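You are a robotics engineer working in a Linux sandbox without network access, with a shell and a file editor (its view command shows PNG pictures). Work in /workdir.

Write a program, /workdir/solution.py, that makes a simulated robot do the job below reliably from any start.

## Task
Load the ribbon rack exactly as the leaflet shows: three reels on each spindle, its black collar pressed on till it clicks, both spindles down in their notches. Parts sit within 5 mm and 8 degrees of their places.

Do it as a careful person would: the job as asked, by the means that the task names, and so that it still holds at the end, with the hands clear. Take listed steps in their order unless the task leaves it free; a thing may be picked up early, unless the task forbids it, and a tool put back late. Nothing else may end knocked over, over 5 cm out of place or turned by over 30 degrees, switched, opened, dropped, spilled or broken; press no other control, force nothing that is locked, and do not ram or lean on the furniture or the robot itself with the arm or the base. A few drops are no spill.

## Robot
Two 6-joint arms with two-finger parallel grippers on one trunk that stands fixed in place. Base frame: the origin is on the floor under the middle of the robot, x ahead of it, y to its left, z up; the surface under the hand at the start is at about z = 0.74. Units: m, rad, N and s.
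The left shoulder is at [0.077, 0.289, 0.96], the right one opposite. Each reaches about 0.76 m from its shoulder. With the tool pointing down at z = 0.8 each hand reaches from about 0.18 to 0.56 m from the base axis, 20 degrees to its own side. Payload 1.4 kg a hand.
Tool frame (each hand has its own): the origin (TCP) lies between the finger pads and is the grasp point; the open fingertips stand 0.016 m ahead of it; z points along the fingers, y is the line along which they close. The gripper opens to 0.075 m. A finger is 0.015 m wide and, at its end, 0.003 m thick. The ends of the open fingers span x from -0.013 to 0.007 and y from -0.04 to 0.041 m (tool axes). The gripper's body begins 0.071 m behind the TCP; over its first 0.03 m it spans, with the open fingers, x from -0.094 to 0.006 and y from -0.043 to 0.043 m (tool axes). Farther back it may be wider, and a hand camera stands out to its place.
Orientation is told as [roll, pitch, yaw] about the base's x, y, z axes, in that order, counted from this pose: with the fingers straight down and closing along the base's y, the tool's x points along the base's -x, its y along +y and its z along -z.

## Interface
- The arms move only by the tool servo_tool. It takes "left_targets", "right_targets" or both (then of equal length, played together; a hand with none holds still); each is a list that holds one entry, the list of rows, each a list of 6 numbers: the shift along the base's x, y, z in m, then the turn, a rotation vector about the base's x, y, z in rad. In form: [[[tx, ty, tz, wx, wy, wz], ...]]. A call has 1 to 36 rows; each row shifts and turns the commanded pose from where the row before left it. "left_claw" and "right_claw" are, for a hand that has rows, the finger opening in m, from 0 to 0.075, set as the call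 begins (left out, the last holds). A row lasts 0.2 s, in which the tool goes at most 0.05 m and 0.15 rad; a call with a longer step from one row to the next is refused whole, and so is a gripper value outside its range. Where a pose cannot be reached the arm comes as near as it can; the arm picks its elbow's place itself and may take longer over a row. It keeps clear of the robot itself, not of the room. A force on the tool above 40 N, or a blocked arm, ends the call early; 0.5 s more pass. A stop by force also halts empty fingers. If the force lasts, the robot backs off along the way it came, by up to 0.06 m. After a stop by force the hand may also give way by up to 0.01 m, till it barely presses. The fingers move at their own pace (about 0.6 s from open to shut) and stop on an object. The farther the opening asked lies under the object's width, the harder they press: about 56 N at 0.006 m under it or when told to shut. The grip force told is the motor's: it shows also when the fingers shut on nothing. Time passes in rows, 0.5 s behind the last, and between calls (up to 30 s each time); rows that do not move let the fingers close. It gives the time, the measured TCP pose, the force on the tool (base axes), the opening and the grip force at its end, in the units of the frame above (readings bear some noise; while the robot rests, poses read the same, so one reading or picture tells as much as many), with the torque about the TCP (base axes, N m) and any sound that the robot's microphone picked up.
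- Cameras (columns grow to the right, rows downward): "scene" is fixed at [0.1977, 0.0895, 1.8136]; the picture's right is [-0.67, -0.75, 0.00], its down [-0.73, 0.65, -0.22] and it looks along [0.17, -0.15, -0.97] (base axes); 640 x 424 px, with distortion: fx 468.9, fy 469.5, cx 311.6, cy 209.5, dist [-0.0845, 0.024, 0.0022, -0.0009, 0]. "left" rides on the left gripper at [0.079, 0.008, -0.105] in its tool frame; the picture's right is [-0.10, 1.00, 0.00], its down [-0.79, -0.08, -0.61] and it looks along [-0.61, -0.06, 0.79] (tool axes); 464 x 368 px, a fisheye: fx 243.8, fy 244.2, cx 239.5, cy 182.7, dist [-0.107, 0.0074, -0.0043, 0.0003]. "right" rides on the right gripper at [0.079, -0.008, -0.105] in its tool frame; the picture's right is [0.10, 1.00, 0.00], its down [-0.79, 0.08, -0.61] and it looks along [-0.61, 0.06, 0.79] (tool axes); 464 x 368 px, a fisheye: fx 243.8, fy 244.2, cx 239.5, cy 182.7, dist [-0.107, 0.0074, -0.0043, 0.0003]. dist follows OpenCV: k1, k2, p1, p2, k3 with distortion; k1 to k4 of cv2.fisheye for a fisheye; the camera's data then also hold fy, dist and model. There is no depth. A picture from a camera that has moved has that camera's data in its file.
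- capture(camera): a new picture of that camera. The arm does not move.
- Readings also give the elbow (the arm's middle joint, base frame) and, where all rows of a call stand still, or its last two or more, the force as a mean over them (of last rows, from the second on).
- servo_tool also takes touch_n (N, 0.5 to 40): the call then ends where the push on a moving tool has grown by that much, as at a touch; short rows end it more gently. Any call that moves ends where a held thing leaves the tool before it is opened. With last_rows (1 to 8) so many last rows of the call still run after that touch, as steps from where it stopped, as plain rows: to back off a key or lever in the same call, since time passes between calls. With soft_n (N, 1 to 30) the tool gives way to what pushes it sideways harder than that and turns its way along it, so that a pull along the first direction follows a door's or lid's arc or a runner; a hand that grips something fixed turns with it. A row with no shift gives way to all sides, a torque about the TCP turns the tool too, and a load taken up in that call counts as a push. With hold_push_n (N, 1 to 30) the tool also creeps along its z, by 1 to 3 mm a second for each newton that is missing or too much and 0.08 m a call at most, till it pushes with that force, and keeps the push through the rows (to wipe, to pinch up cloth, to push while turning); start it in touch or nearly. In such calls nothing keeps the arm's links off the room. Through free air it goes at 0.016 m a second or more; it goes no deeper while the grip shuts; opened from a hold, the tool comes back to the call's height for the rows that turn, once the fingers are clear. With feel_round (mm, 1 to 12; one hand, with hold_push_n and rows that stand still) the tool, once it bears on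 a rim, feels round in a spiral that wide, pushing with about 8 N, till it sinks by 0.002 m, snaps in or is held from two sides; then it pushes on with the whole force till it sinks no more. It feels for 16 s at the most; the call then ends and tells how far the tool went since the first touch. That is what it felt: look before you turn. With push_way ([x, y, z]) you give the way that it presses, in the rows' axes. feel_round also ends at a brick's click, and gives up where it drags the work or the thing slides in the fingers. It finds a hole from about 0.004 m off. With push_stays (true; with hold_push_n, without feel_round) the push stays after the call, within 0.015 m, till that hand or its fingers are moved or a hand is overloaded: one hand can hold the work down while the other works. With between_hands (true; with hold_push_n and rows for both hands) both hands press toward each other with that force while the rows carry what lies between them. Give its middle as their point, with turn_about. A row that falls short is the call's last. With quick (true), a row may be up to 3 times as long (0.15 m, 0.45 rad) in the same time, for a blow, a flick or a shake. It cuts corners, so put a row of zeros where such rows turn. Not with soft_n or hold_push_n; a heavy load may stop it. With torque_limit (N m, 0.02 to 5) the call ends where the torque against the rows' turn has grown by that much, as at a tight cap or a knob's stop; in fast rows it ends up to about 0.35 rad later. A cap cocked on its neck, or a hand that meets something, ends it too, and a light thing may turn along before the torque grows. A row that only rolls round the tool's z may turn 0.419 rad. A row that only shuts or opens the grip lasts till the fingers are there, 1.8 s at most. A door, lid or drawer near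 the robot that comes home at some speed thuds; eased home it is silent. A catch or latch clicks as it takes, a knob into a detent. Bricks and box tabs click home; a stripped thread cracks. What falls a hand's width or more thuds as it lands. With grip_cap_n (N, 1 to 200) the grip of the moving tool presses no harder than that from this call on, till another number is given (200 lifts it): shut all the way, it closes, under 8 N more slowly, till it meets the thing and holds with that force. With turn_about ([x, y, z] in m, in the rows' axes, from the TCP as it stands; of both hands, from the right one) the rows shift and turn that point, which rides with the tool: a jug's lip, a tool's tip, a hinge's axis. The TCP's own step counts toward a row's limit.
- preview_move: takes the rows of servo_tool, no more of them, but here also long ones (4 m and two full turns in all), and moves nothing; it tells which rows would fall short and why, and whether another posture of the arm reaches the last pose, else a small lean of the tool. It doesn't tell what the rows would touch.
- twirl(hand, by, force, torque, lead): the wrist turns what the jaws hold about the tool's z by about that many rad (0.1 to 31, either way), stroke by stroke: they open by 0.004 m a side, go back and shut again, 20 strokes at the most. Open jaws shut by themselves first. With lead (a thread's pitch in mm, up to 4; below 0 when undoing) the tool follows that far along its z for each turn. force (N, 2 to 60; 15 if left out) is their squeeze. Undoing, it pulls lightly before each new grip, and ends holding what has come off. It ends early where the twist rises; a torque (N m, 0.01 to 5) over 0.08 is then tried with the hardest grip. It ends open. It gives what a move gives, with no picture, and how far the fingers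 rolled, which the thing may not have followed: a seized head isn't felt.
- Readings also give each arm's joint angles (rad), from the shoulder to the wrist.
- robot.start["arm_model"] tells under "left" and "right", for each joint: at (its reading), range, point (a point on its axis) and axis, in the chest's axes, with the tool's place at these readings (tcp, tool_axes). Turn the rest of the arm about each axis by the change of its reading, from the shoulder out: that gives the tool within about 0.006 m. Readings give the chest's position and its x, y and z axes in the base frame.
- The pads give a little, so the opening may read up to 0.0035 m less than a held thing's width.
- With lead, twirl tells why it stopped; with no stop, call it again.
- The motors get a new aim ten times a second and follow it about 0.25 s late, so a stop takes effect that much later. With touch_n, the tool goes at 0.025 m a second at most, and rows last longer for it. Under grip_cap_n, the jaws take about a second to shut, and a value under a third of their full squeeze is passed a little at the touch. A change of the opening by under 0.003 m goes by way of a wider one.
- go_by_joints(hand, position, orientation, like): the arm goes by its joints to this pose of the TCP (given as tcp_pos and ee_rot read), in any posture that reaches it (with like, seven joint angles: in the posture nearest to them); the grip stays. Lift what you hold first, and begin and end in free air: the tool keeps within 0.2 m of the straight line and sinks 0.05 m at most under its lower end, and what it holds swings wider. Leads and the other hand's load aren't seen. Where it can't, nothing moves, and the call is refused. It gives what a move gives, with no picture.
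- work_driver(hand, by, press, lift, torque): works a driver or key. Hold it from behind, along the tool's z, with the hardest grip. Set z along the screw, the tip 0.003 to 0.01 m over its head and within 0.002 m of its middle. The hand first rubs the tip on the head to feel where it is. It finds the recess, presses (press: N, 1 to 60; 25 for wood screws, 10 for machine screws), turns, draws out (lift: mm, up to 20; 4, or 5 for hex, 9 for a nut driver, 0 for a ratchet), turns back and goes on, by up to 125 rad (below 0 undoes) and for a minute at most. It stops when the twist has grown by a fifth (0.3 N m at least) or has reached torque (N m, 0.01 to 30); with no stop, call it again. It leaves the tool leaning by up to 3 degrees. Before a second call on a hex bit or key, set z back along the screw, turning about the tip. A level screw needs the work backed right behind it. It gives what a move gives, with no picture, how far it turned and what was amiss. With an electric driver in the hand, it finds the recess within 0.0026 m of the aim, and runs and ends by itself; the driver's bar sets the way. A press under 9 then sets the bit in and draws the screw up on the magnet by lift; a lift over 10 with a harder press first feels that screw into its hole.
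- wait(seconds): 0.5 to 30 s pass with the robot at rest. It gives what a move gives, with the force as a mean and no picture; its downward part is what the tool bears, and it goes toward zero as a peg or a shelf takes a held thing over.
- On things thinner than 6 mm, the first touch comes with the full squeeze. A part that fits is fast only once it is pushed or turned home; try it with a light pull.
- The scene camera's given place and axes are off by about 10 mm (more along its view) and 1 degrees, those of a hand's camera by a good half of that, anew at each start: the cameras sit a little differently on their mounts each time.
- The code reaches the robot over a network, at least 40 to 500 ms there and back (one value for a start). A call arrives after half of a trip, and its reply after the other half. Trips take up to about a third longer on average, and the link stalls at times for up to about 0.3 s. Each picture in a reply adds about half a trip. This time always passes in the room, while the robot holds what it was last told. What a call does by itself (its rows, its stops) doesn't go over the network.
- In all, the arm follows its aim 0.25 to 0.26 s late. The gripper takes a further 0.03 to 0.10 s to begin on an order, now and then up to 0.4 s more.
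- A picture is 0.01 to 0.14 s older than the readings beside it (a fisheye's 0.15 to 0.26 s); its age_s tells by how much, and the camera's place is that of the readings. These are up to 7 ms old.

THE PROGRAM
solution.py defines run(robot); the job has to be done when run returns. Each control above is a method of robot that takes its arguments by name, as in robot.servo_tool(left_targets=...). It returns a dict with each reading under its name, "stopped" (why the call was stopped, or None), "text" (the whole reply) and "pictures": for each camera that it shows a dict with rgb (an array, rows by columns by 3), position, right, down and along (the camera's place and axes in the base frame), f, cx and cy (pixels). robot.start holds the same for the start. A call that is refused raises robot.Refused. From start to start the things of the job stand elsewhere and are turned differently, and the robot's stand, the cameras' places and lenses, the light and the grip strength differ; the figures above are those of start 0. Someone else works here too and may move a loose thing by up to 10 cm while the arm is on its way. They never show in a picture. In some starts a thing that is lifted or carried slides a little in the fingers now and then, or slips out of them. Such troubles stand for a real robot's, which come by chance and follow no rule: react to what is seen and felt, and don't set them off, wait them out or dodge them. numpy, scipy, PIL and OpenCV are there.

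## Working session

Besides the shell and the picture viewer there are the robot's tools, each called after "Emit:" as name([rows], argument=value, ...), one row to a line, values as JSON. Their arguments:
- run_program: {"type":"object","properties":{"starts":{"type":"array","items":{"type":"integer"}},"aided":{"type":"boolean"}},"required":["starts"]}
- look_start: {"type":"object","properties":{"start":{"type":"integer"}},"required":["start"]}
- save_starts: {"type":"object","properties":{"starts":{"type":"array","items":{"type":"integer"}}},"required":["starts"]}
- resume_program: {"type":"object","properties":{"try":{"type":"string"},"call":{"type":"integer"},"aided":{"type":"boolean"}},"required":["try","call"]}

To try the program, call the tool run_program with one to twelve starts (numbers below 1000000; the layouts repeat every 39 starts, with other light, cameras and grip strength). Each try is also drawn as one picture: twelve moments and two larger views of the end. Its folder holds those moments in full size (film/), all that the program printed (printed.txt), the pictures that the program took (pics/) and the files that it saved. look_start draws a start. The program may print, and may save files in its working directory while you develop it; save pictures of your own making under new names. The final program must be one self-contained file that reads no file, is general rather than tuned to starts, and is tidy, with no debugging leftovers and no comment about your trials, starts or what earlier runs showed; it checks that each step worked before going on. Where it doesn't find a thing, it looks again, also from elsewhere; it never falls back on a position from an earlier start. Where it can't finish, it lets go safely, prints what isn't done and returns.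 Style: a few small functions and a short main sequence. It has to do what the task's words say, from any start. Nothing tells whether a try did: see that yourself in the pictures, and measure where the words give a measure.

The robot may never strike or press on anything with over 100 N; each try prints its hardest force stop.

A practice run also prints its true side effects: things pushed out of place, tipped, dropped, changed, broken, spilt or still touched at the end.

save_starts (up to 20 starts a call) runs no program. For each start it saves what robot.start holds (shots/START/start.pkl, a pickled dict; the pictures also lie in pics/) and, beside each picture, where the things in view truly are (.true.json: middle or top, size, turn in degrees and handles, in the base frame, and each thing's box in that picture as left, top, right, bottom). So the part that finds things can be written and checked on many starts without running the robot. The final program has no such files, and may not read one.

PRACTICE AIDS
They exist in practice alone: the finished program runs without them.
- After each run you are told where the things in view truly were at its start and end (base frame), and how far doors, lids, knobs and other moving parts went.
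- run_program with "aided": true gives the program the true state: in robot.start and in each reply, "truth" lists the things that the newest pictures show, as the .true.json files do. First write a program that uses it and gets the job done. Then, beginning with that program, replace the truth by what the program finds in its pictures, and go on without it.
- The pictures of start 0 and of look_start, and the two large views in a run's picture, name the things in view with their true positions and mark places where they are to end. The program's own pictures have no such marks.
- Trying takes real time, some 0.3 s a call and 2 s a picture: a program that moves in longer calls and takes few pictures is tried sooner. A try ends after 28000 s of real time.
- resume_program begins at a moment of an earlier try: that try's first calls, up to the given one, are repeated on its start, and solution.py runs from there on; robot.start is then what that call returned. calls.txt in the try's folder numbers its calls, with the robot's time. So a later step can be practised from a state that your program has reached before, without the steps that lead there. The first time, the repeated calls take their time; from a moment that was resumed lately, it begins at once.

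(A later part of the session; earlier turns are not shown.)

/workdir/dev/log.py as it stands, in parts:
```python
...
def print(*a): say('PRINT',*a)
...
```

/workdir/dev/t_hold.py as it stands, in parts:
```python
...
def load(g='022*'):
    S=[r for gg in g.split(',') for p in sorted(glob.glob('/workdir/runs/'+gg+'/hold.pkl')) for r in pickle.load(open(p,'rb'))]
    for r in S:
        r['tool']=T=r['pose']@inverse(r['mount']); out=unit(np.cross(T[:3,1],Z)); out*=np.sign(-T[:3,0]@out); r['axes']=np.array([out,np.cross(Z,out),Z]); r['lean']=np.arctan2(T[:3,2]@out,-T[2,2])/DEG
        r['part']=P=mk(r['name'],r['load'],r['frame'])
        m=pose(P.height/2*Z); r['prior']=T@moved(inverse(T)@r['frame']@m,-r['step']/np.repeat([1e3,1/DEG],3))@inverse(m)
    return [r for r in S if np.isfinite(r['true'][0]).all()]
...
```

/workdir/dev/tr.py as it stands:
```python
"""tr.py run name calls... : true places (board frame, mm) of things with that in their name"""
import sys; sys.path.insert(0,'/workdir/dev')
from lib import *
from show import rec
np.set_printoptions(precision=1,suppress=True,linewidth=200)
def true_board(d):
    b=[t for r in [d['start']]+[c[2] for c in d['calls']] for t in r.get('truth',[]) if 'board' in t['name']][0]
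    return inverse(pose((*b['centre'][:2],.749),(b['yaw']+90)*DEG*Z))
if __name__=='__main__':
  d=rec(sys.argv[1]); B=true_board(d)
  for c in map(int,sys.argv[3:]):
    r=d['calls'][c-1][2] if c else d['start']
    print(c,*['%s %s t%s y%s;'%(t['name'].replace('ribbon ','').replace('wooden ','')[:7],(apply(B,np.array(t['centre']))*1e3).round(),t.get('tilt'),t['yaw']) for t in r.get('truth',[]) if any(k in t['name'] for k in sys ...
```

View /workdir/runs/028_start135/film.png

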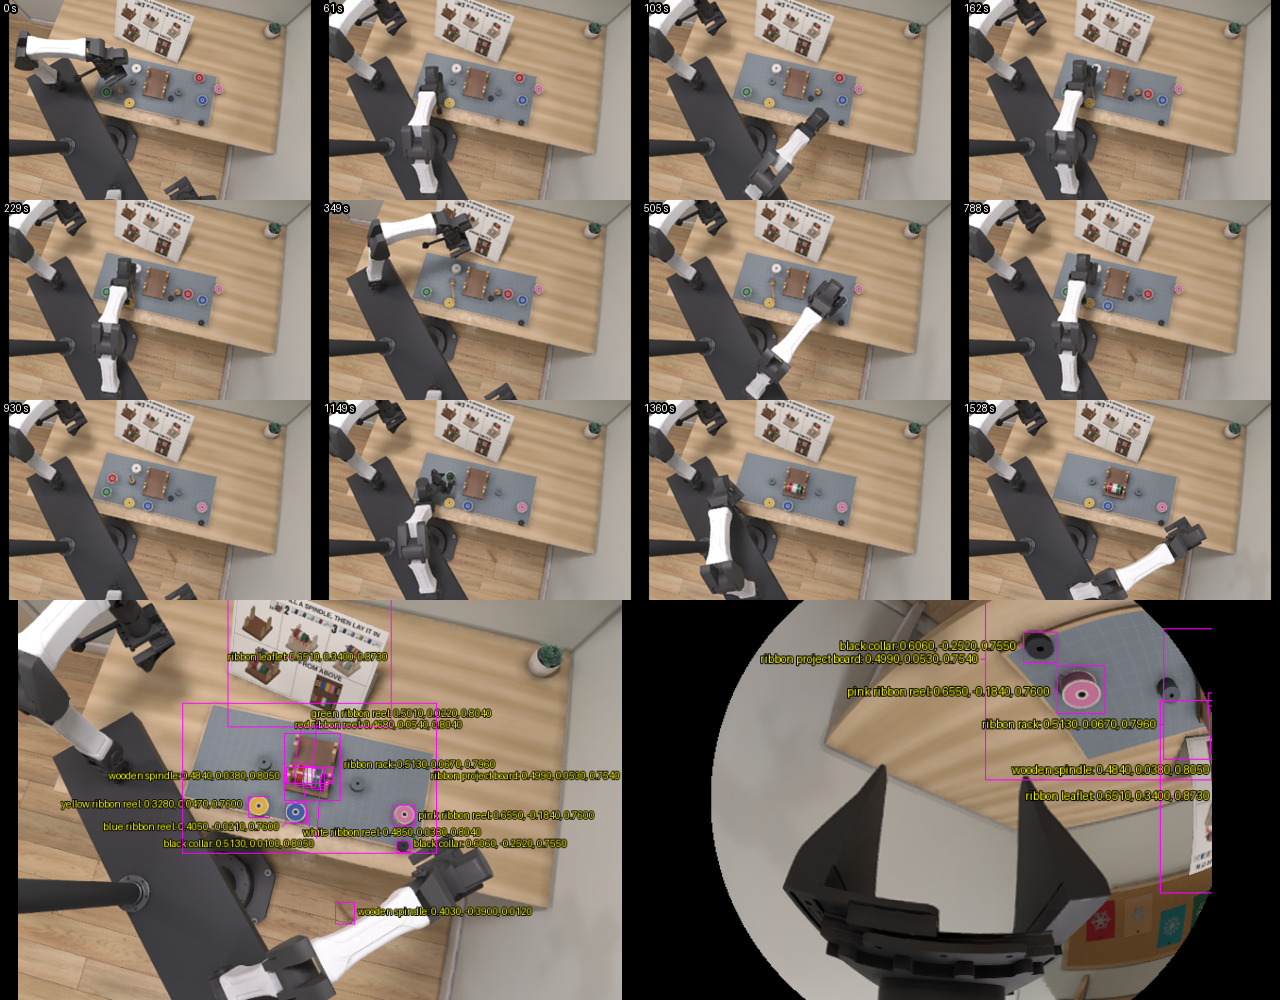

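```bash
cd /workdir; python3 - <<'EOF'
import pickle,numpy as np
r=pickle.load(open('runs/028_start135/rec.pkl','rb'))
last=None
for i,(n,k,rep) in enumerate(r['calls'][:135]):
    t=[(np.round(np.array(x['middle'])*1e3).astype(int).tolist()) for x in rep.get('truth',[]) if 'spindle' in x['name']]
    if t and t!=last: print(i+1,n,t)
    if t: last=t
EOF
awk '$1>=53 && $1<=66' runs/028_start135/log.txt | grep -v "  look \|match" | cut -c1-170;  awk '$1>=133 && $1<=166' runs/028_start135/log.txt | grep -v "  look \|match" | cut -c1-170
```

```text
  53   505s TAKE blue by right cost 3.9 lean 40 from [ -16.5 -272.2   -0.4] to [-113.7   14.7    0. ]
  54   512s      travel r [ -46.1 -261.6   78.9] lag [ 2.7 -0.1 -7.8] F [ 0.2  0.3 -0.2] 
  55   512s     loc blue 0 0.92 [92.2 92.2 94.2] at [ -15.5 -272.3   -0.8] moved [ 0.9 -0.2 -0.5] axis [-0.3  0.1 57.3]
  56   515s      glide r [ -38.  -267.1   44.7] lag [ 3.9  0.2 -2.3] F [ 1.9 -0.3  0.5] 
  57   515s     loc blue 0 0.86 [86.5 85.9 86.5] at [ -15.3 -272.4   -0.6] moved [ 0.2 -0.   0.2] axis [-0.3  0.  57.3]
  58   517s      nudge r [ 13.1  -2.  -24.8] [ -24.  -271.    21.7] lag [ 2.6  1.9 -4.9] F [-16.1  -3.4   2.2] 
  59   518s      nudge r [-1.2  2.1 -2.5] [ -25.3 -269.1   17.4] lag [ 2.8  2.1 -3.1] F [ 6.5  1.7 -0.2] 
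  60   518s      nudge r [0.1 0.2 1.8] [ -25.5 -269.    17.2] lag [ 3.1  2.3 -1. ] F [-1.5 -0.5 -1.2] 
  61   519s      nudge r [0.3 0.1 2. ] [ -25.6 -268.2   17.1] lag [3.5 1.5 1.1] F [-17.4  -5.7   2. ] 
  62   520s      grip r [ -25.7 -268.2   17.2] lag [3.6 1.5 1. ] F [-0.2 -1.3 -0.5] 
  63   522s      glide r [ -29.5 -265.5   39.9] lag [ 0.3 -0.3  1.8] F [14.4  3.8 -3.5] 
  63   522s   held, opening 52.3 force 44
  63   522s PUT blue [-113.7   14.7    0. ]
  64   528s      travel r [-117.2   12.7   39.5] lag [ 3.6  1.3 -4.4] F [ 0.2 -0.4  1.6] 
  65   528s     hold blue True 0.81 best 0.81 [-0.4 -0.   1.7  0.1  0.7 -0.1] foot [-115.9   12.7   39. ]
  66   529s      glide r [-117.    14.6   31.9] lag [ 3.5  1.  -2.9] F [0.7 0.4 1.5] 
 133   770s     loc spindle 0 0.86 [87.  85.8 89.5] at [ -0.3 135.3  -0.5] moved [-0.3  0.2 -2. ] axis [-0.  -0.1 57.3]
 133   770s     loc spindle 0 0.86 [87.  85.8 89.5] at [ -0.3 135.3  -0.5] moved [-0.3  0.2 -2. ] axis [-0.  -0.1 57.3]
 133   770s TAKE spindle by right cost 0.6 lean 30 from [ -0.3 135.3  -0.5] to [  70.2 -355.4   24.2]
 134   779s      travel l [125.2 457.3 248.3] lag [-0.6  2.   2.6] F [ 1.   1.  -0.4] 
 135   786s      travel r [-23.4 132.  136.3] lag [ 3.1  0.8 -5.4] F [-1.1 -1.4  0.1] 
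 136   786s     loc spindle 0 0.79 [77.4 79.  80.1] at [  0.2 135.6   0.4] moved [1.  0.5 0.9] axis [ 0.4  0.1 57.3]
 137   788s      glide r [-15.3 135.6 106.5] lag [ 3.9 -0.1 -3.6] F [ 0.2 -0.4  1.2] 
 138   788s     loc spindle 0 0.84 [83.9 83.9 85.5] at [ -0.3 135.7   0.8] moved [-0.3  0.1  0.5] axis [ 0.6  0.1 57.3]
 139   790s      nudge r [  9.9   0.1 -27.6] [ -6.4 136.1  77.6] lag [ 4.8 -0.6 -2.5] F [-6.2 -7.4 -0.4] 
 140   791s      nudge r [ 1.1 -0.7  1.5] [ -4.7 134.7  79.7] lag [ 4.1  0.1 -3.1] F [-2.9 -3.5  0.2] 
 141   792s      grip r [ -3.3 134.9  80.2] lag [ 2.7 -0.2 -3.7] F [0.8 1.9 0.9] 
 142   794s      glide r [ -3.5 134.7  38.1] lag [3.7 1.4 2.9] F [7.2 9.7 1. ] 
 142   794s   held, opening 9.0 force 33
 143   800s      travel r [  65.1 -353.4   59.5] lag [ 5.9 -0.7 -0.2] F [-4.1 -1.3  0.8] 
 144   800s     hold spindle True 0.86 best 0.86 [-0.3  0.1  0.1 -0.2 -0.8  0.1] foot [  65.5 -354.4   63.9]
 144   800s     fit pink 0 0.76 at [  69.3 -346.8   -2.6] moved [-0.3  0.9  0.1] axis [  0.1 -15.4  55.2] turned 1.8
 145   801s      nudge r [  4.6   0.1 -12.6] [  69.3 -356.8   51.6] lag [ 6.2  0.9 -0.6] F [-7.5 -2.   0.8] 
 146   802s      nudge r [  2.    1.8 -12.9] [  71.2 -357.4   41.1] lag [ 5.6  1.9 -2.9] F [-5.  -1.5  1.1] 
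 147   802s     hold spindle True 0.88 best 0.88 [-0.2  0.   0.1  0.   0.2 -0. ] foot [  71.5 -357.2   41.6]
 147   802s     fit pink 0 0.85 at [  70.7 -348.1   -2.5] moved [ 0.7 -0.1  0.3] axis [ -1.6 -14.2  55.5] turned 3.9
 148   803s      nudge r [  1.    1.6 -14.7] [  73.3 -356.9   29.6] lag [ 5.1  2.9 -5.4] F [-14.2  -2.1   2.6] 
 149   804s      nudge r [ -0.3   1.3 -15.6] [  76.2 -357.1   20. ] lag [  2.7   3.4 -10.7] F [2.2 0.  1.6] 
 150   805s      nudge r [-2.3  1.4 -5.9] [  77.9 -358.2   20.2] lag [ -0.2   5.  -15.8] F [ 4.9 -0.1  1.3] 
 151   806s      nudge r [-3.3  2.1 -5.9] [  78.4 -358.2   20.5] lag [ -2.9   6.4 -21.2] F [15.3  1.9 -1.6] 
 152   807s      nudge r [-12.6   7.2  -0. ] [  66.9 -350.5   18.1] lag [ -3.8   6.3 -18.8] F [ 7.9  1.3 -0.6] 
 153   808s      nudge r [-13.7   7.1   0. ] [  54.7 -341.8   18.8] lag [ -3.9   6.6 -19.3] F [13.8  3.2 -2.6] 
 154   809s      nudge r [-14.2   6.3   0. ] [  41.2 -333.2   17.4] lag [ -4.3   5.1 -18. ] F [12.5  2.9 -2.5] 
 155   810s      nudge r [-13.9   5.5   0. ] [  29.  -326.2   17. ] lag [ -5.7   4.1 -17.6] F [ 4.4  1.4 -0.3] 
 156   811s      nudge r [-14.4   5.8   0. ] [  15.5 -320.8   16.8] lag [ -6.5   5.1 -17.3] F [ 3.2  0.9 -0.4] 
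 157   812s      nudge r [-14.1   7.3   0. ] [   1.8 -312.8   16.7] lag [ -6.8   5.  -17.3] F [ 5.5  1.5 -1.2] 
 158   813s      nudge r [-13.6   7.    0. ] [ -12.6 -304.6   16.2] lag [ -5.8   4.2 -16.9] F [ 5.1  1.4 -0.4] 
 159   814s      nudge r [-12.6   6.5   0. ] [ -25.9 -298.    16. ] lag [ -5.    4.7 -16.8] F [ 4.2  1.6 -1.4] 
 160   816s      nudge r [-12.3   7.1   0. ] [ -37.2 -291.    16.1] lag [ -5.7   5.2 -16.8] F [ 8.9  2.  -2.4] 
 161   816s      nudge r [-13.5   7.5   0. ] [ -49.5 -283.1   15.9] lag [ -6.7   5.2 -16.5] F [ 6.   1.8 -1.1] 
 162   819s      nudge r [ 0.   0.  60.5] [ -63.8 -273.9   52.5] lag [ 4.2 -1.3  4.8] F [ 0.2  0.  -1.6] 
 163   820s      nudge r [0. 0. 0.] [ -64.  -273.9   52.5] lag [ 4.1 -1.7  4.8] F [-0.2  0.2 -1.1] 
 164   820s     hold spindle True 0.83 best 0.83 [-0.1  0.   0.4  0.1 -1.4 -0. ] foot [ -60.9 -275.3   54.2]
 164   820s PUT spindle [  0.  135.    1.5]
 165   827s      travel r [ -3.7 133.7  50.2] lag [ 4.8  1.1 -6.1] F [-0.4 -2.4  0.1] 
 166   827s     hold spindle True 0.66 best 0.66 [ 0.2  0.  -0.7  0.   0.8 -0. ] foot [ -5.8 133.1  49.5]Traceback (most recent call last):
  File "<stdin>", line 5, in <module>
KeyError: 'middle'
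```

```bash
cd /workdir; python3 dev/tr.py 28/135 spindle 3 53 55 63 65 73 80 82 94 100 116 120 124 136 144 190 2>&1 | cut -c1-200; awk '$1>=72 && $1<=133' runs/028_start135/log.txt | grep -v "  look \|match" | cut -c1-170
```

```text
3 spindle [ -22. -115.   72.] t29 y106.0; spindle [-59. 112.  31.] t95 y153.0;
53 spindle [ -22. -115.   72.] t29 y106.0; spindle [-59. 112.  31.] t95 y153.0;
55 spindle [ -22. -115.   72.] t29 y106.0; spindle [-59. 112.  31.] t95 y153.0;
63 spindle [ -24. -113.   71.] t31 y106.0; spindle [-59. 112.  31.] t95 y153.0;
65 spindle [ -24. -113.   71.] t31 y106.0; spindle [-59. 112.  31.] t95 y153.0;
73 spindle [-381. -245. -737.] t97 y-180.0; spindle [-59. 112.  31.] t95 y153.0;
80 spindle [-381. -245. -737.] t97 y-180.0; spindle [-59. 112.  31.] t95 y153.0;
82 spindle [-381. -245. -737.] t97 y-180.0; spindle [-59. 112.  31.] t95 y153.0;
94 spindle [-381. -245. -737.] t97 y-180.0; spindle [ -8. 138. 108.] t2 y-84.0;
100 spindle [-381. -245. -737.] t97 y-180.0; spindle [ -8. 142.  85.] t11 y-84.0;
116 spindle [-381. -245. -737.] t97 y-180.0; spindle [-63. 204.  21.] t83 y-95.0;
120 spindle [-381. -245. -737.] t97 y-180.0; spindle [-63. 204.  21.] t83 y-95.0;
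124 spindle [-381. -245. -737.] t97 y-180.0; spindle [ -2. 134. 113.] t1 y-13.0;
136 spindle [-381. -245. -737.] t97 y-180.0; spindle [  0. 136.  65.] t0 y-13.0;
144 spindle [-381. -245. -737.] t97 y-180.0; spindle [  33. -336.  116.] t36 y-59.0;
190 spindle [-381. -245. -737.] t97 y-180.0; spindle [ -1. 135.  65.] t0 y-12.0;
  72   535s     loc blue 0 0.93 [92.9 92.9 93.5] at [-117.6   14.6   -0.6] moved [-3.8 -0.1 -0.6] axis [ 0.1  0.1 57.3]
  72   535s     loc blue 0 0.93 [92.9 92.9 93.5] at [-117.6   14.6   -0.6] moved [-3.8 -0.1 -0.6] axis [ 0.1  0.1 57.3]
  72   535s TAKE spindle by right cost 8.3 lean -50 from [  5.2 121.3  18.2] to [  0.  135.    1.5]
  73   569s      travel r [-68.8  92.8  73.1] lag [ 1.5 -0.2 -4.8] F [0.1 0.8 1.2] {'heard': 'thud, thud'}
  74   569s     loc spindle 0 0.21 [21.1 22.3] at [  5.6 120.8  18.7] moved [-0.8  2.8  0.4] axis [-54.1 -17.4  -7.6]
  74   569s PRINT Setback: the spindle part is not where it was.
  74   569s RECOVER 1
  75   573s      nudge r [ 0.   0.  27.1] [-72.2  92.3  91. ] lag [4.6 0.2 3.2] F [-0.1 -0.2 -1.7] 
  76   574s      nudge r [0. 0. 0.] [-71.9  92.   91.9] lag [4.3 0.6 2.3] F [-0.2 -0.3 -1.3] 
  76   574s SEEK spindle
  77   579s      travel r [-530.  -194.5  251.3] lag [ 2.9  0.4 -0.8] F [ 0.   1.7 -1.1] 
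  78   583s      travel l [-67.4 150.9 202.4] lag [ 0.6 -0.3 -2.5] F [-0.8  0.6 -0.1] 
  79   583s TAKE spindle by left cost 7.3 lean -65 from [  7.6 125.4  20.1] to [  0.  135.    1.5]
  80   618s      travel l [-76.8  92.1  75. ] lag [ 0.2  0.6 -3.3] F [-0.4  0.1  0.5] 
  81   618s     loc spindle 0 0.29 [16.2 29.3] at [ 11.7 125.6  23.4] moved [2.6 3.6 5.1] axis [-54.3 -17.4  -5.8]
  81   618s PRINT Setback: the spindle part is not where it was.
  81   618s RECOVER 2
  82   622s      nudge l [ 0.   0.  24.2] [-76.4  95.5  88.9] lag [ 0.9 -1.2  4.9] F [-1.1  1.6 -1.4] 
  83   623s      nudge l [0.  0.  1.1] [-76.4  95.2  90.4] lag [ 0.5 -1.   4.5] F [-0.9  0.4 -0.7] 
  83   623s TAKE spindle by right cost 5.2 lean -40 from [  6.9 135.1  32.9] to [  0.  135.    1.5]
  84   658s      travel l [127.7 457.7 251.1] lag [-1.9  2.1 -0.7] F [1.9 0.7 1.4] 
  85   664s      travel r [-93.   99.4  85.3] lag [ 1.1  3.3 -4.3] F [0.5 0.3 1. ] 
  86   664s     loc spindle 0 0.83 [83.3 83.4] at [  4.2 133.7  35.4] moved [-2.7 -1.4  2.1] axis [-53.9 -18.9  -4.9]
  87   666s      glide r [-84.8 102.4  58.3] lag [ 3.5  2.4 -1.9] F [0.7 0.5 1.9] 
  88   666s     loc spindle 0 0.79 [79.3 77.7] at [  2.2 133.1  35.4] moved [-2.  -0.7  0.8] axis [-53.9 -18.9  -4.2]
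  89   668s      nudge r [ 13.    5.2 -22.3] [-73.4 107.4  33.7] lag [ 4.7  2.2 -0.5] F [-1.9 -3.3  1.9] 
  90   668s      nudge r [1.3 0.3 1.6] [-70.4 108.4  36.5] lag [ 3.2  1.3 -1.6] F [ 1.3 -0.8  4.3] 
  91   669s      nudge r [-1.7 -0.8 -1.2] [-71.5 108.2  35.9] lag [ 2.5  1.3 -2.2] F [ 1.8  2.  -0.9] 
  92   671s      grip r [-71.4 108.1  35.8] lag [ 2.5  0.9 -2.2] F [-0.2 -0.8  0.6] 
  93   672s      glide r [ -1.2 132.8  74.3] lag [3.2 1.2 1.3] F [ 0.   1.8 -3.9] 
  93   672s   held, opening 8.5 force 33
  93   672s PUT spindle [  0.  135.    1.5]
  94   680s      travel r [ -3.2 135.9  48.1] lag [ 3.4  0.1 -4.2] F [0.5 0.9 1.3] 
  95   680s     hold spindle True 0.23 best 0.57 [ 6.8 -0.6  8.5  0.5 10.2  0.3] foot [  5.9 122.7  40.5]
  96   683s      glide r [ -4.  135.5  33.8] lag [ 3.7  1.4 -3.2] F [ -5.9 -14.6  -2. ] 
  97   684s      nudge r [  2.8  -0.4 -10.8] [ -2.8 135.6  24.6] lag [ 5.   0.8 -4.9] F [0.1 0.8 1.2] 
  97   684s   rim at [  0. 135.  19.]
  98   685s      nudge r [ 1.9 -0.4 -2.6] [ -2.4 135.   20.1] lag [ 6.1  1.  -3. ] F [-2.4 -6.5  0.3] 
  99   686s      nudge r [1.7 0.  0. ] [  2.2 136.4  20.1] lag [ 4.2 -0.9 -3.1] F [-2.9 -3.6 -0.5] 
 100   687s      nudge r [-1.5 -1.   0. ] [ -1.  135.1  16.4] lag [ 4.9 -0.2  0.6] F [ 1.2  4.1 -0.1] 
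 101   688s      nudge r [ 0.7 -0.1 -8. ] [  1.7 134.6  14.6] lag [ 3.8  0.3 -5.6] F [-0.2  1.9 -0.2] 
 101   688s   RIM spindle right 19 True calls 4
 102   689s      nudge r [ -1.2   0.3 -13.1] [  3.4 132.1  12.5] lag [  2.1  -0.1 -16.5] F [0.9 6.9 4. ] 
 103   691s      nudge r [ 0.   0.  32.5] [ -0.7 132.2  24.8] lag [4.3 0.8 3.7] F [ 6.3 16.3 -1.9] 
 104   692s      nudge r [0. 0. 0.] [ -0.9 132.   24.3] lag [4.4 1.1 4.2] F [ 0.9  2.9 -1. ] 
 105   692s     hold spindle True 0.29 best 0.40 [ 0.7 -0.   4.4 -0.6  2.3 -0.4] foot [  1.2 128.2  20.1]
 106   695s      glide r [ -5.4 136.2  16.7] lag [3.5 0.5 3.3] F [ 2.3  5.9 -1.2] 
 107   696s      nudge r [ 3.6 -0.6  6.3] [ -0.8 136.1  26.9] lag [ 3.4  0.2 -0.6] F [-0.3 -1.  -0.9] 
 107   696s   rim at [ -0.3 135.3  19. ]
 108   697s      nudge r [  0.4  -0.6 -17.9] [ -0.2 135.3  13.5] lag [ 3.4  0.4 -5.2] F [0.8 4.4 0.5] 
 108   697s   RIM spindle right 19 True calls 1
 109   698s      nudge r [ -0.1  -0.  -12. ] [  0.4 135.7   1.7] lag [ 2.9 -0.1 -5.4] F [0.5 0.3 0.5] 
 110   699s      glide r [-14.  145.5  82.8] lag [4.6 1.1 5.9] F [ 1.   3.5 -0.4] 
 111   700s      grip r [-13.5 146.2  86.9] lag [4.  0.8 1.8] F [ 2.1  5.5 -0.7] 
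 112   702s      glide r [-24.4 150.4 135.7] lag [3.7 4.3 5. ] F [-0.2 -0.8 -1.2] 
 113   702s     loc spindle 0 0.16 [ 6.1 16.4 14.5] at [  0.2 138.5   0. ] moved [-0.1  4.1 -1.5] axis [-0.3  0.5 57.3]
 114   711s      travel r [-529.2 -188.1  250.9] lag [ 4.5 -2.4 -1.3] F [-1.6  1.2 -1. ] 
 115   714s      travel l [-11.9 186.4 199.7] lag [-1.4  0.6  0.3] F [-1.   0.9  0.3] 
 116   714s     loc spindle 0 0.14 [11.7 14.3 13.4] at [  1.1 139.3  -0.1] moved [ 1.7  4.3 -1.6] axis [ 0.5  0.  57.3]
 116   714s PRINT Setback: the spindle part is not where it was.
 116   714s RECOVER 3
 116   714s TAKE spindle by left cost 6.0 lean -65 from [-23.  155.1  14.3] to [  0.  135.    1.5]
 117   748s      travel l [-58.9 231.7  84.1] lag [-0.6  1.2 -2. ] F [-0.7 -0.8  1.5] 
 118   748s     loc spindle 0 0.61 [60.7 67.5] at [-22.8 155.4  13.9] moved [-0.2  0.1 -0.7] axis [-35.8  44.3   6.5]
 119   750s      glide l [-61.7 223.2  55.4] lag [-0.6  0.9 -2.5] F [1.  1.4 0.7] 
 120   750s     loc spindle 0 0.66 [66.3 72. ] at [-22.5 154.4  13.1] moved [ 0.3 -1.1 -0.8] axis [-35.9  44.2   6.5]
 121   752s      nudge l [ -3.2  -8.7 -27.1] [-66.3 214.8  28.3] lag [ 0.4  0.7 -1.8] F [0.4 0.7 2.2] 
 122   754s      grip l [-66.  215.2  27.5] lag [ 0.1  0.3 -0.9] F [-1.4 -0.5  1.2] 
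 123   755s      glide l [-23.4 155.9  51. ] lag [ 1.2 -1.2  1.3] F [ 1.7 -0.4 -3.3] 
 123   755s   held, opening 8.9 force 35
 123   755s PUT spindle [  0.  135.    1.5]
 124   762s      travel l [  0.1 133.2  46.6] lag [-0.2  1.5 -2.5] F [ 0.1 -0.3  1.2] 
 125   762s     hold spindle True 0.76 best 0.76 [-1.4 -0.1  0.4 -0.   0.6 -0.1] foot [ -2.3 132.2  47.8]
 126   763s      glide l [ -3.5 134.4  39.8] lag [ 2.2  0.6 -2. ] F [ 1.5  0.1 -0.6] 
 127   764s      nudge l [  2.4   0.4 -16.8] [ -0.7 135.2  22.7] lag [ 2.2  0.1 -1.7] F [-0.9 -1.2  1.1] 
 127   764s   rim at [  0. 135.  19.]
 128   766s      nudge l [  0.5  -0.1 -13.7] [  0.  134.6   8.8] lag [ 1.9  0.6 -1.4] F [-2.4 -1.3  1.8] 
 128   766s   RIM spindle left 19 True calls 1
 129   767s      nudge l [-0.   0.3 -7.3] [ -0.3 134.8   2.1] lag [ 2.4  0.5 -1.9] F [-1.4 -1.2  1.3] 
 130   768s      glide l [  4.1 140.5  79.7] lag [ 0.8  0.2 -0.3] F [-0.5 -0.6 -0.3] 
 131   769s      grip l [  4.2 140.4  79.7] lag [ 0.7  0.3 -0.3] F [-1.3  0.2  0.6] 
 132   770s      glide l [ 19.5 161.9 122.8] lag [1.9 1.5 3.5] F [ 1.  -1.2 -0.7] 
 133   770s     loc spindle 0 0.86 [87.  85.8 89.5] at [ -0.3 135.3  -0.5] moved [-0.3  0.2 -2. ] axis [-0.  -0.1 57.3]
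 133   770s     loc spindle 0 0.86 [87.  85.8 89.5] at [ -0.3 135.3  -0.5] moved [-0.3  0.2 -2. ] axis [-0.  -0.1 57.3]
 133   770s TAKE spindle by right cost 0.6 lean 30 from [ -0.3 135.3  -0.5] to [  70.2 -355.4   24.2]
```

```bash
cd /workdir; grep -H "PRINT" runs/02[0-7]*/log.txt | sed -E 's/runs\/([0-9]+)_start([0-9]+)\/log.txt: *([0-9]+) +[0-9]+s PRINT Setback: /\1\/\2:\3 /' | awk '{k=$0; sub(/^[^ ]+ /,"",k); gsub(/red|white|green|blue|yellow|pink/,"reel",k); gsub(/left|right/,"an",k); c[k]++; if (c[k]<=14) w[k]=w[k]" "$1} END{for(k in c) print c[k],k,w[k]}' | sort -rn | cut -c1-330; ls -d runs/02[0-7]* | wc -l
```

```text
43 the spindle part is nowhere to be seen.  024/83:341 024/83:385 024/83:425 024/83:464 024/83:504 024/83:548 024/83:590 024/83:628 024/84:228 024/84:264 024/84:298 024/84:332 024/84:366 024/84:402
17 the reel part is not where it was.  022/73:346 022/75:80 022/76:44 022/82:68 024/93:76 024/93:187 025/103:68 025/97:101 026/108:62 026/109:98 026/110:36 026/113:60 026/115:92 026/118:89
16 no hand gets the reel part to its place.  022/80:293 022/80:293 022/80:293 022/80:293 022/80:293 022/80:293 022/80:293 024/92:87 024/92:87 024/92:87 024/92:87 024/92:87 024/92:87 024/92:87
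13 the spindle part is not where it was.  024/83:303 024/84:195 024/86:298 024/89:169 024/90:341 024/93:317 024/94:159 026/115:20 026/116:297 026/116:299 026/116:323 026/116:325 026/116:347
7 no hand gets the spindle part to its place.  027/135:233 027/135:235 027/135:237 027/135:239 027/135:241 027/135:243 027/135:245
5 the reel part sits askew in the fingers.  022/71:210 026/110:115 026/110:257 026/112:90 026/112:248
4 the reel part lies otherwise than planned.  022/80:287 022/80:291 022/81:116 027/96:138
4 the collar part is not where it was.  022/78:21 022/79:22 024/90:288 026/117:204
2 the spindle part lies otherwise than planned.  026/115:371 026/116:351
2 the reel part does not go down.  022/81:283 022/82:226
2 the collar part lies otherwise than planned.  024/84:21 026/117:210
2 the collar part cannot be an there as it is held.  024/84:30 026/110:323
1 the an arm was stopped: stopped in row 12 (an hand): the held thing an the tool; the commanded pose is now the measureel one.  025/104:290
55
```

```bash
cd /workdir; cat src/01* src/02* | head -290
```

```text
"""Load the ribbon rack: fill each spindle in a socket of the board, then lay it in its notches.

All places are in the board's frame: origin in the middle of the mat, x away from the
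robot, y to the left, z up. Every hand picture is matched to the board, which tells
where that hand truly is; parts are then measured by fitting their outlines.
"""
from collections import namedtuple
from contextlib import contextmanager
from functools import lru_cache
from operator import itemgetter

import cv2
import numpy as np
from scipy.spatial import ConvexHull
from scipy.spatial.transform import Rotation

X, Y, Z = np.eye(3)
DEG = np.pi / 180


class Setback(Exception):
    """A step did not work; the scene has to be looked at afresh."""


# ---------------------------------------------------------------- poses and solids

def pose(place=(0, 0, 0), turn=(0, 0, 0)):
    """4x4 pose from a place and a rotation vector. Like its kin below, it also takes stacks."""
    place, turn = np.broadcast_arrays(place, turn)
    matrix = np.tile(np.eye(4), turn.shape[:-1] + (1, 1))
    matrix.reshape(-1, 4, 4)[:, :3, :3] = Rotation.from_rotvec(1.0 * turn.reshape(-1, 3)).as_matrix()
    matrix[..., :3, 3] = place
    return matrix


def inverse(frame):
    return np.linalg.inv(frame)


def apply(frame, points):
    result = np.atleast_2d(points) @ frame[..., :3, :3].swapaxes(-1, -2) + frame[..., None, :3, 3]
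    return result if np.ndim(points) > 1 else result[..., 0, :]


def moved(frame, step):
    """The frame shifted by step[:3] and turned about its own origin by step[3:]."""
    result = pose(turn=step[..., 3:]) @ frame
    result[..., :3, 3] = frame[..., :3, 3] + step[..., :3]
    return result


def step_between(start, goal):
    """The step that moves start onto goal."""
    turn = Rotation.from_matrix(goal[..., :3, :3] @ start[..., :3, :3].swapaxes(-1, -2))
    return np.concatenate([goal[..., :3, 3] - start[..., :3, 3], turn.as_rotvec()], -1)


def norm(vectors):
    return np.linalg.norm(vectors, axis=-1)


def unit(vectors):
    return vectors / (norm(vectors)[..., None] + 1e-12)


def angle(a, b):
    return np.arccos(np.clip(unit(a) @ unit(b), -1, 1))


def pointed(frame, axis):
    """The frame turned the shortest way till its z lies along the axis."""
    about = unit(np.cross(frame[:3, 2], axis) + 1e-9 * frame[:3, 0])
    return moved(frame, np.r_[0, 0, 0, about * angle(frame[:3, 2], axis)])


def mesh(*axes):
    return np.stack(np.meshgrid(*axes, indexing='ij'), -1).reshape(-1, len(axes))


def ring(count):
    turn = np.arange(count) * 2 * np.pi / count
    return np.c_[np.cos(turn), np.sin(turn), np.zeros(count)]


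def hull(points):
    """A convex solid, as the planes (normal, offset) that bound it."""
    return np.unique(ConvexHull(points).equations.round(6), axis=0)


def cylinder(low, high, radius):
    return hull(np.vstack([ring(16) * radius + low * Z, ring(16) * radius + high * Z]))


def placed(frame, solids):
    back = inverse(frame)
    return [solid @ back for solid in solids]


def distances(points, solids, cap=0.1):
    """How far each point lies outside the nearest solid, up to the cap; negative inside."""
    x, y, z = flat = np.ascontiguousarray(points.reshape(-1, 3).T, np.float32)
    result = np.full(points.shape[:-1], cap, np.float32)
    least = result.reshape(-1)
    for solid in map(np.float32, solids):
        a, b, c, d = solid[solid[:, 2].argmax()]
        near = np.flatnonzero(a * x + b * y + c * z + d < least)
        for a, b, c, d in solid[np.r_[solid[:, :2].argmax(0), solid[:, :2].argmin(0)]]:
            near = near[a * x[near] + b * y[near] + c * z[near] + d < least[near]]
        least[near] = np.minimum(least[near], (solid[:, :3] @ flat[:, near] + solid[:, 3:]).max(0))
    return result


def hidden(points, eye, solids):
    """Which points have a solid between them and the eye."""
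    if not solids or not len(points):
        return np.zeros(len(points), bool)
    planes, firsts = np.vstack(solids), np.cumsum([0] + [len(solid) for solid in solids[:-1]])
    height = (planes[:, :3] @ eye + planes[:, 3] + 0.0003)[:, None]
    rate = planes[:, :3] @ (points - eye).T + 1e-12
    crossing = -height / rate
    enter = np.maximum.reduceat(np.where(rate < 0, crossing, 0), firsts)
    leave = np.minimum.reduceat(np.where(rate > 0, crossing, 1), firsts)
    return (enter < leave).any(0)


# ---------------------------------------------------------------- pictures and edges

# What grows toward the marked side of an edge, as weights of red, green and blue.
BRIGHTER, BLUER, ANY_CHANGE = np.ones(3) / 3, np.array([-1., 0, 1]), np.zeros(3)
BRIGHT_LINE = np.full(3, np.inf)


class View:
    """A picture and the camera that took it."""

    def __init__(self, picture):
        self.rgb = cv2.GaussianBlur(picture['rgb'].astype(np.float32), (0, 0), 0.6)
        self.logs = np.log(self.rgb + 8)
        self.blueness = cv2.GaussianBlur(self.logs[..., 2] - self.logs[..., 0], (0, 0), 1.5)
        self.glare = np.float32(cv2.erode(self.rgb.min(2), np.ones((5, 5))) > 244)
        self.focal = np.array([picture['f'], picture['fy']])
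        self.centre = np.array([picture['cx'], picture['cy']])
        self.dist, self.fisheye = picture['dist'], picture['model'] == 'fisheye'
        axes = np.array([picture['right'], picture['down'], picture['along']]).T
        self.pose = pose(picture['position'], Rotation.from_matrix(axes).as_rotvec())
        self.usable = np.zeros(self.rgb.shape[:2], np.float32)
        self.usable[2:-2, 2:-2] = 1
        if self.fisheye:
            rows, columns = np.indices(self.usable.shape)
            self.usable[np.hypot(columns - self.centre[0], rows - self.centre[1]) > 228] = 0

    @property
    def eye(self):
        return self.pose[:3, 3]

    def project(self, points):
        local, k = (points - self.eye) @ self.pose[:3, :3], self.dist
        if self.fisheye:
            off_axis = norm(local[..., :2]) + 1e-12
            theta = np.minimum(np.arctan2(off_axis, local[..., 2]), 1.4)
            radius = theta * np.polyval([k[3], k[2], k[1], k[0], 1], theta ** 2)
            return local[..., :2] * (radius / off_axis)[..., None] * self.focal + self.centre
        flat = np.clip(local[..., :2] / np.maximum(local[..., 2:], 1e-3), -1.2, 1.2)
        r2 = (flat ** 2).sum(-1, keepdims=True)
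        gain = 1 + r2 * (k[0] + r2 * k[1]) + 2 * (flat @ [k[3], k[2]])[..., None]
        return (flat * gain + r2 * [k[3], k[2]]) * self.focal + self.centre

    def sees(self, points, solids=()):
        seen = sample(self.usable, self.project(points)) > 0.99
        seen[seen] = ~hidden(points[seen], self.eye, solids)
        return seen


def sample(image, pixels):
    """The image's values at these pixels; zero outside it."""
    flat = pixels.reshape(-1, 2).astype(np.float32)
    padded = np.pad(flat, ((0, 1024 - len(flat) % 1024), (0, 0))).reshape(-1, 1024, 2)
    values = cv2.remap(image, padded, None, cv2.INTER_LINEAR).reshape(-1, *image.shape[2:])
    return values[:len(flat)].reshape(pixels.shape[:-1] + image.shape[2:])


def edge_marks(points, along, side, cue):
    """Marks along an edge: place, direction, a side of it and what to expect there."""
    return np.stack(np.broadcast_arrays(points, along, side, cue), 1).astype(float)


def line_marks(start, end, side, cue, spacing=0.004):
    start, end = np.array(start, float), np.array(end, float)
    count = max(1, int(norm(end - start) / spacing))
    points = start + np.outer((np.arange(count) + 0.5) / count, end - start)
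    return edge_marks(points, unit(end - start), side, cue)


def circle_marks(height, radius, cue):
    """Marks round the z axis; the cue tells what grows outward."""
    out = ring(int(np.clip(radius * 2500, 16, 56)))
    return edge_marks(out * radius + height * Z, np.cross(Z, out), out, cue)


def placed_marks(frame, marks):
    result = marks.copy()
    result[:, :3] = marks[:, :3] @ frame[:3, :3].T
    result[:, 0] += frame[:3, 3]
    return result


def find_edges(view, marks, reach):
    """Search across each mark. Gives the pixel found, the way across and its contrast."""
    pixel = view.project(marks[:, 0])
    along = unit(view.project(marks[:, 0] + 1e-4 * marks[:, 1]) - pixel)
    across = along[:, ::-1] * [-1, 1]
    side = view.project(marks[:, 0] + 1e-4 * marks[:, 2]) - pixel
    across *= np.where((side * across).sum(1, keepdims=True) < 0, -1, 1)
    offsets = np.arange(-reach - 2.5, reach + 2.6, 0.5)
    scan = pixel[:, None] + across[:, None] * offsets[:, None]
    thin = np.isinf(marks[:, 3, :1])
    smear = (along * np.where(thin, 1.5, 0.5))[:, None]
    colour = sum(sample(view.rgb, scan + smear * k) for k in range(-2, 3)) + 40
    colour /= colour.mean(1, keepdims=True)
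    change = colour[:, 6:-2] - colour[:, 2:-6]
    cue = np.where(thin, 0, marks[:, 3])[:, None]
    contrast = np.where(cue.any(2), (change * cue).sum(2), norm(change) / 1.7)
    grey = colour.mean(2)
    crest = grey[:, 4:-4] - 0.75 * np.maximum(grey[:, :-8], grey[:, 8:]) \
        - 0.25 * np.minimum(grey[:, :-8], grey[:, 8:])
    contrast = np.where(thin, 6 * crest, contrast)
    usable = sample(view.usable, scan) > 0.99
    usable = usable[:, :-8] & usable[:, 8:]
    before, here, after = contrast[:, :-2], contrast[:, 1:-1], contrast[:, 2:]
    peak = (here >= before) & (here > after) & usable[:, :-2] & usable[:, 2:]
    offsets = offsets[5:-5]
    best = np.arange(len(marks)), (peak * here * np.exp(-0.5 * (offsets / reach) ** 2)).argmax(1)
    fine = 0.25 * (before - after)[best] / np.minimum((before - 2 * here + after)[best], -1e-9)
    found = pixel + across * (offsets[best[1]] + np.clip(fine, -0.5, 0.5))[:, None]
    return found, across, (peak * here)[best]


def fit(views, marks_in, start, about, spread, reaches, tolerance=0.8):
    """Move a model from its start pose till its marks lie on the pictures' edges.

    marks_in(view, pose) gives the marks in sight. The spread is how far the model may be
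    off, along and round the axes of the frame `about`. Gives the pose, how many marks
    found their edge within the tolerance (in pixels) and how many could have.
    """
    step, current, hits, total = np.zeros(6), start, 0, 0
    firmness = np.diag(1 / np.array(spread) ** 2)
    for reach in reaches:
        matches, total, back = [], 0, inverse(current)
        for view in views:
            marks = marks_in(view, current)
            if len(marks):
                total += (sample(view.glare, view.project(marks[:, 0])) < 0.5).sum()
                found, across, contrast = find_edges(view, marks, reach)
                trust = np.clip((contrast - 0.04) / 0.06, 0, 1)
                matches.append((view, apply(back, marks[:, 0]), found, across, trust))
        for _ in range(4):
            normal, pull, hits = firmness.copy(), -firmness @ step, 0
            pivot = about @ pose(step[:3])
            for view, points, found, across, trust in matches:
                points = apply(current, points)
                pixel = view.project(points)
                miss = ((found - pixel) * across).sum(1)
                slope = np.stack([((view.project(points + 1e-5 * axis) - pixel) * across).sum(1)
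                                  for axis in about[:3, :3].T], 1) * 1e5
                slope = np.c_[slope, np.cross(apply(inverse(pivot), points), slope)]
                weight = trust / (1 + (miss / max(reach / 2, 0.8)) ** 2) ** 2 / max(reach / 3, 0.7) ** 2
                normal += slope.T @ (slope * weight[:, None])
                pull += slope.T @ (miss * weight)
                hits += ((abs(miss) < tolerance) & (trust > 0.3)).sum()
            step = step + np.linalg.solve(normal, pull)
            current = about @ pose(step[:3], step[3:]) @ inverse(about) @ start
    return current, hits, total
```

```bash
cd /workdir; cat src/03* src/04*
```

```text
# ---------------------------------------------------------------- the board and the rack

MAT, BOARD = np.array([0.1437, 0.3337]), np.array([0.15, 0.34, 0])     # half sizes
TABLE, MAT_OVER_FLOOR = -0.009, 0.749
SOCKETS, SOCKET_TOP = (np.array([0, -0.135, 0]), np.array([0, 0.135, 0])), 0.019
NOTCHES = (np.array([-0.02, 0, 0.0555]), np.array([0.06, 0, 0.0815]))   # the spindles' axes
RACK_FOOT = (-0.062, 0.102), (-0.062, 0.062), (0, 0.0145)
POST_FACES = 0.0481, 0.0573


def post_outline(notch):
    """One half of a post, as (x from the notch, z) from its foot to the notch's floor."""
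    top = notch[2] + 0.013
    return [(0.026, RACK_FOOT[2][1]), (0.016, top), (0.0073, top),
            (0.0047, top - 0.004), (0.0047, notch[2] - 0.004), (0, notch[2] - 0.004)]


def post_corners():
    """For each half post, its outline on the inner and on the outer face."""
    return [np.array([[(notch[0] + half * x, side * y, z) for x, z in post_outline(notch)]
                      for y in POST_FACES])
            for notch in NOTCHES for half in (-1, 1) for side in (-1, 1)]


def rack_solids():
    solids = [hull(mesh(*RACK_FOOT))]
    for corners in post_corners():
        solids.append(hull(corners[:, :5].reshape(-1, 3)))
        foot = corners[:, 5] * [1, 1, 0] + RACK_FOOT[2][1] * Z
        solids.append(hull(np.vstack([corners[:, [0, 4, 5]].reshape(-1, 3), foot])))
    return solids + [placed(pose(socket), [cylinder(0, SOCKET_TOP, 0.02)])[0] for socket in SOCKETS]


def mat_marks():
    corners = np.c_[MAT * [[1, 1], [1, -1], [-1, -1], [-1, 1]], np.zeros(4)]
    return np.vstack([line_marks(a, b, -(a + b), BLUER, 0.006)
                      for a, b in zip(corners, np.roll(corners, 1, 0))])


def grid_marks():
    lines = [((x, -0.33, 0), (x, 0.33, 0), X) for x in np.arange(0.1314, -0.14, -0.0254)]
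    lines += [((-0.14, y, 0), (0.14, y, 0), Y) for y in np.arange(0.3213, -0.33, -0.0254)]
    return np.vstack([line_marks(*line, BRIGHT_LINE, 0.008) for line in lines])


def rack_marks():
    marks = [placed_marks(pose(socket), circle_marks(SOCKET_TOP, 0.0045, BRIGHTER)) for socket in SOCKETS]
    for corners in post_corners():
        marks += [line_marks(a, b, Y, ANY_CHANGE) for face in corners for a, b in zip(face[:2], face[1:3])]
        marks += [line_marks(face[3], face[4], Y, ANY_CHANGE) for face in corners]
        marks += [line_marks(*corners[:, k], X, ANY_CHANGE) for k in (1, 2)]
    return np.vstack(marks)


def foot_marks(eye):
    """The outline of the rack's foot against the mat, as seen from the eye."""
    (x0, x1), (y0, y1), (low, high) = RACK_FOOT
    corners = np.array([(x0, y0, 0), (x1, y0, 0), (x1, y1, 0), (x0, y1, 0)])
    marks = []
    for a, b in zip(corners, np.roll(corners, -1, 0)):
        out = np.cross(b - a, Z)
        height = Z * (low if (eye - a) @ out > 0 else high)
        marks.append(line_marks(a + height, b + height, out, BLUER, 0.005))
    return np.vstack(marks)


GROUND = [np.array([[0, 0, 1, -TABLE]]), hull(mesh((-0.151, 0.151), (-0.341, 0.341), (-0.1, 0)))]
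RACK, MAT_MARKS, GRID_MARKS, RACK_MARKS = rack_solids(), mat_marks(), grid_marks(), rack_marks()


# Pairs of points on either side of an outline; the first of each pair looks bluer.
MAT_PROBES = [np.vstack([MAT_MARKS[::6, 0] + unit(MAT_MARKS[::6, 2]) * reach, extra]) for reach, extra in (
    (0.015, mesh([-0.08, 0.02, 0.12], [-0.09, 0.09], [0])),
    (-0.015, mesh([-0.045, 0.02, 0.085], [-0.03, 0.03], [0.014])))]


def blue_rise(view, probes, frames):
    """For each pose of the probes, how much bluer the first of the pairs look."""
    pixels = [view.project(apply(frames, points)) for points in probes]
    both = sample(view.usable, pixels[0]) * sample(view.usable, pixels[1]) > 0.99
    rise = sample(view.blueness, pixels[0]) - sample(view.blueness, pixels[1])
    return (np.clip(rise, -0.4, 0.4) * both).sum(1)


def search(views, probes, level, best, reach, count):
    """The level pose that suits the probes best, within reach of an (x, y, yaw)."""
    for reach, count in ((np.array(reach), count), (np.array(reach) * 3 / count, 9)):
        guesses = best + mesh(*[np.linspace(-1, 1, count)] * 3) * reach
        frames = pose(guesses * [1, 1, 0] + level * Z, guesses * Z)
        score = sum(blue_rise(view, probes, frames) for view in views)
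        best = guesses[score.argmax()]
    return frames[score.argmax()]


def find_board(views):
    """The board's rough pose in the robot's base frame."""
    return search(views, MAT_PROBES, MAT_OVER_FLOOR, (0.45, 0, 0), (0.24, 0.3, 1.1), 23)


def match_board(view, solids, rough):
    """The view's pose as the board in it tells, the edges that bear that out, and those in sight."""
    def outline(view, board):
        marks = np.vstack([MAT_MARKS, foot_marks(apply(inverse(board), view.eye))])
        return in_sight(marks, board)

    def everything(view, board):
        near = GRID_MARKS[norm(GRID_MARKS[:, 0] - view.eye) < min(0.36, 3.5 * view.eye[2])]
        return np.vstack([outline(view, board), in_sight(np.vstack([near, RACK_MARKS]), board)])

    def in_sight(marks, board):
        marks = marks[~hidden(marks[:, 0], apply(inverse(board), view.eye), RACK + solids)]
        marks = placed_marks(board, marks)
        return marks[view.sees(marks[:, 0])]

    board, about = np.eye(4), pose(view.eye + 0.1 * view.pose[:3, 2])
    if rough:
        turns = mesh(*[np.arange(-10, 11, 2) * DEG] * 3)
        boards = pose(view.eye, turns) @ pose(-view.eye)
        board = boards[blue_rise(view, MAT_PROBES, boards).argmax()] if rough > 1 else board
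        board = fit([view], outline, board, about, [0.01 * rough] * 3 + [0.025 * rough] * 3, (10 * rough, 12, 8))[0]
    board = fit([view], outline, board, about, [0.002] * 3 + [0.01] * 3, (6, 3))[0]
    board, hits, total = fit([view], everything, board, about, [0.002] * 3 + [0.01] * 3, (4, 2, 2))
    return inverse(board) @ view.pose, hits, total


def localise(view, solids):
    """Correct the view's pose by matching the board, near by or farther off. Tells whether that worked."""
    best, most = None, 70
    for rough in range(3):
        camera, hits, total = match_board(view, solids, rough)
        if hits > max(1.1 * most, 0.35 * total, 200 * bool(rough)):
            best, most = camera, hits
            if hits > 0.55 * total:
                break
    view.pose = view.pose if best is None else best
    return best is not None

# ---------------------------------------------------------------- the gripper, in its tool frame

WIDE_OPEN = 0.075
FAR_EDGE = np.array([(4.4, 15), (-4.4, 13.7), (-11.2, 8.8), (-17.7, 1.5), (-33, -16.3),
                     (-46, -29), (-94, -56)]) / 1000             # of a finger's inner face: x, z
RIDGE = np.array([(2.6, 14), (3.9, 7.5), (5.5, -0.3), (7, -10), (8.3, -15), (13, -27),
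                  (24.8, -56)]) / 1000                           # of its back: thickness, z


def subdivided(corners, spacing):
    return np.vstack([np.linspace(a, b, int(norm(b - a) / spacing) + 1, endpoint=False)
                      for a, b in zip(corners, corners[1:])] + [corners[-1]])


def finger_edges(opening, side):
    """The two edges of a finger that the hand's camera sees against the background."""
    far = np.insert(FAR_EDGE, 1, side * opening / 2, axis=1)
    ridge = np.c_[np.full(len(RIDGE), 0.006), side * (opening / 2 + RIDGE[:, 0]), RIDGE[:, 1]]
    return far, ridge


def mask_gripper(view, opening):
    """Rule out the pixels that show the gripper. The view is in the tool frame."""
    def rule_out(outline):
        pixels = [view.project(subdivided(outline, 0.005)).round().astype(np.int32)]
        cv2.fillPoly(view.usable, pixels, 0)
        cv2.polylines(view.usable, pixels, True, 0, 6)

    rule_out(np.array([(0.006, y, -0.057) for y in (-0.07, 0.07)] + [(0.006, y, -0.12) for y in (0.07, -0.07)]))
    view.with_fingers = view.usable.copy()
    for side in (-1, 1):
        far, ridge = finger_edges(opening, side)
        rule_out(np.vstack([ridge[::-1], far, (0.006, side * opening / 2, -0.06)]))


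def true_mount(pictures, mount):
    """The camera's pose on its hand, from how the open fingers look in these pictures."""
    view = View(dict(pictures[0], rgb=np.max([picture['rgb'] for picture in pictures], axis=0)))
    view.pose, marks = mount, []
    for side in (-1, 1):
        far, ridge = finger_edges(WIDE_OPEN, side)
        marks += [line_marks(a, b, Z - X, BRIGHTER, 0.002) for a, b in zip(far[:5], far[1:6])]
        marks += [line_marks(a, b, side * Y, BRIGHTER, 0.002) for a, b in zip(ridge, ridge[1:])]
    marks = np.vstack(marks)
    shifts = mesh(*[np.linspace(-0.016, 0.016, 17)] * 3)
    grey = np.log(cv2.GaussianBlur(view.rgb.mean(2), (0, 0), 1.5) + 10)
    outside, inside = (sample(grey, view.project(marks[:, 0] + reach * marks[:, 2] + shifts[:, None]))
                       for reach in (0.002, -0.002))
    shift = shifts[np.clip(outside - inside, -0.8, 0.8).sum(1).argmax()]
    fingers, hits, total = fit([view], lambda _, frame: placed_marks(frame, marks), pose(shift),
                               np.eye(4), [0.005] * 3 + [0.004] * 3, (6, 3, 2))
    return inverse(fingers) @ mount if hits > 0.5 * total else mount


def gripper_balls(opening):
    """Balls (x, y, z, radius) that stand for the gripper and its camera."""
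    balls = [(*place, 0.018) for place in mesh(np.linspace(-0.08, -0.008, 4), [-0.029, 0, 0.029], [-0.083])]
    balls += [(-0.044, 0, -0.12, 0.05), (-0.044, 0, -0.17, 0.045),
              (0.02, 0, -0.125, 0.02), (0.05, 0, -0.12, 0.02), (0.079, 0, -0.106, 0.024)]
    for z in (0.016, 0.009, 0, -0.01, -0.02, -0.032, -0.044, -0.056):
        far = np.interp(-z, -FAR_EDGE[1:, 1] - 0.001, FAR_EDGE[1:, 0])
        thickness = np.interp(-z, -RIDGE[:, 1], RIDGE[:, 0])
        balls += [(x, side * (opening / 2 + out), z, 0) for side in (-1, 1) for out in (0, thickness)
                  for x in np.linspace(far, 0.006, 2 + int((0.006 - far) / 0.012))]
    return np.array(balls)
```

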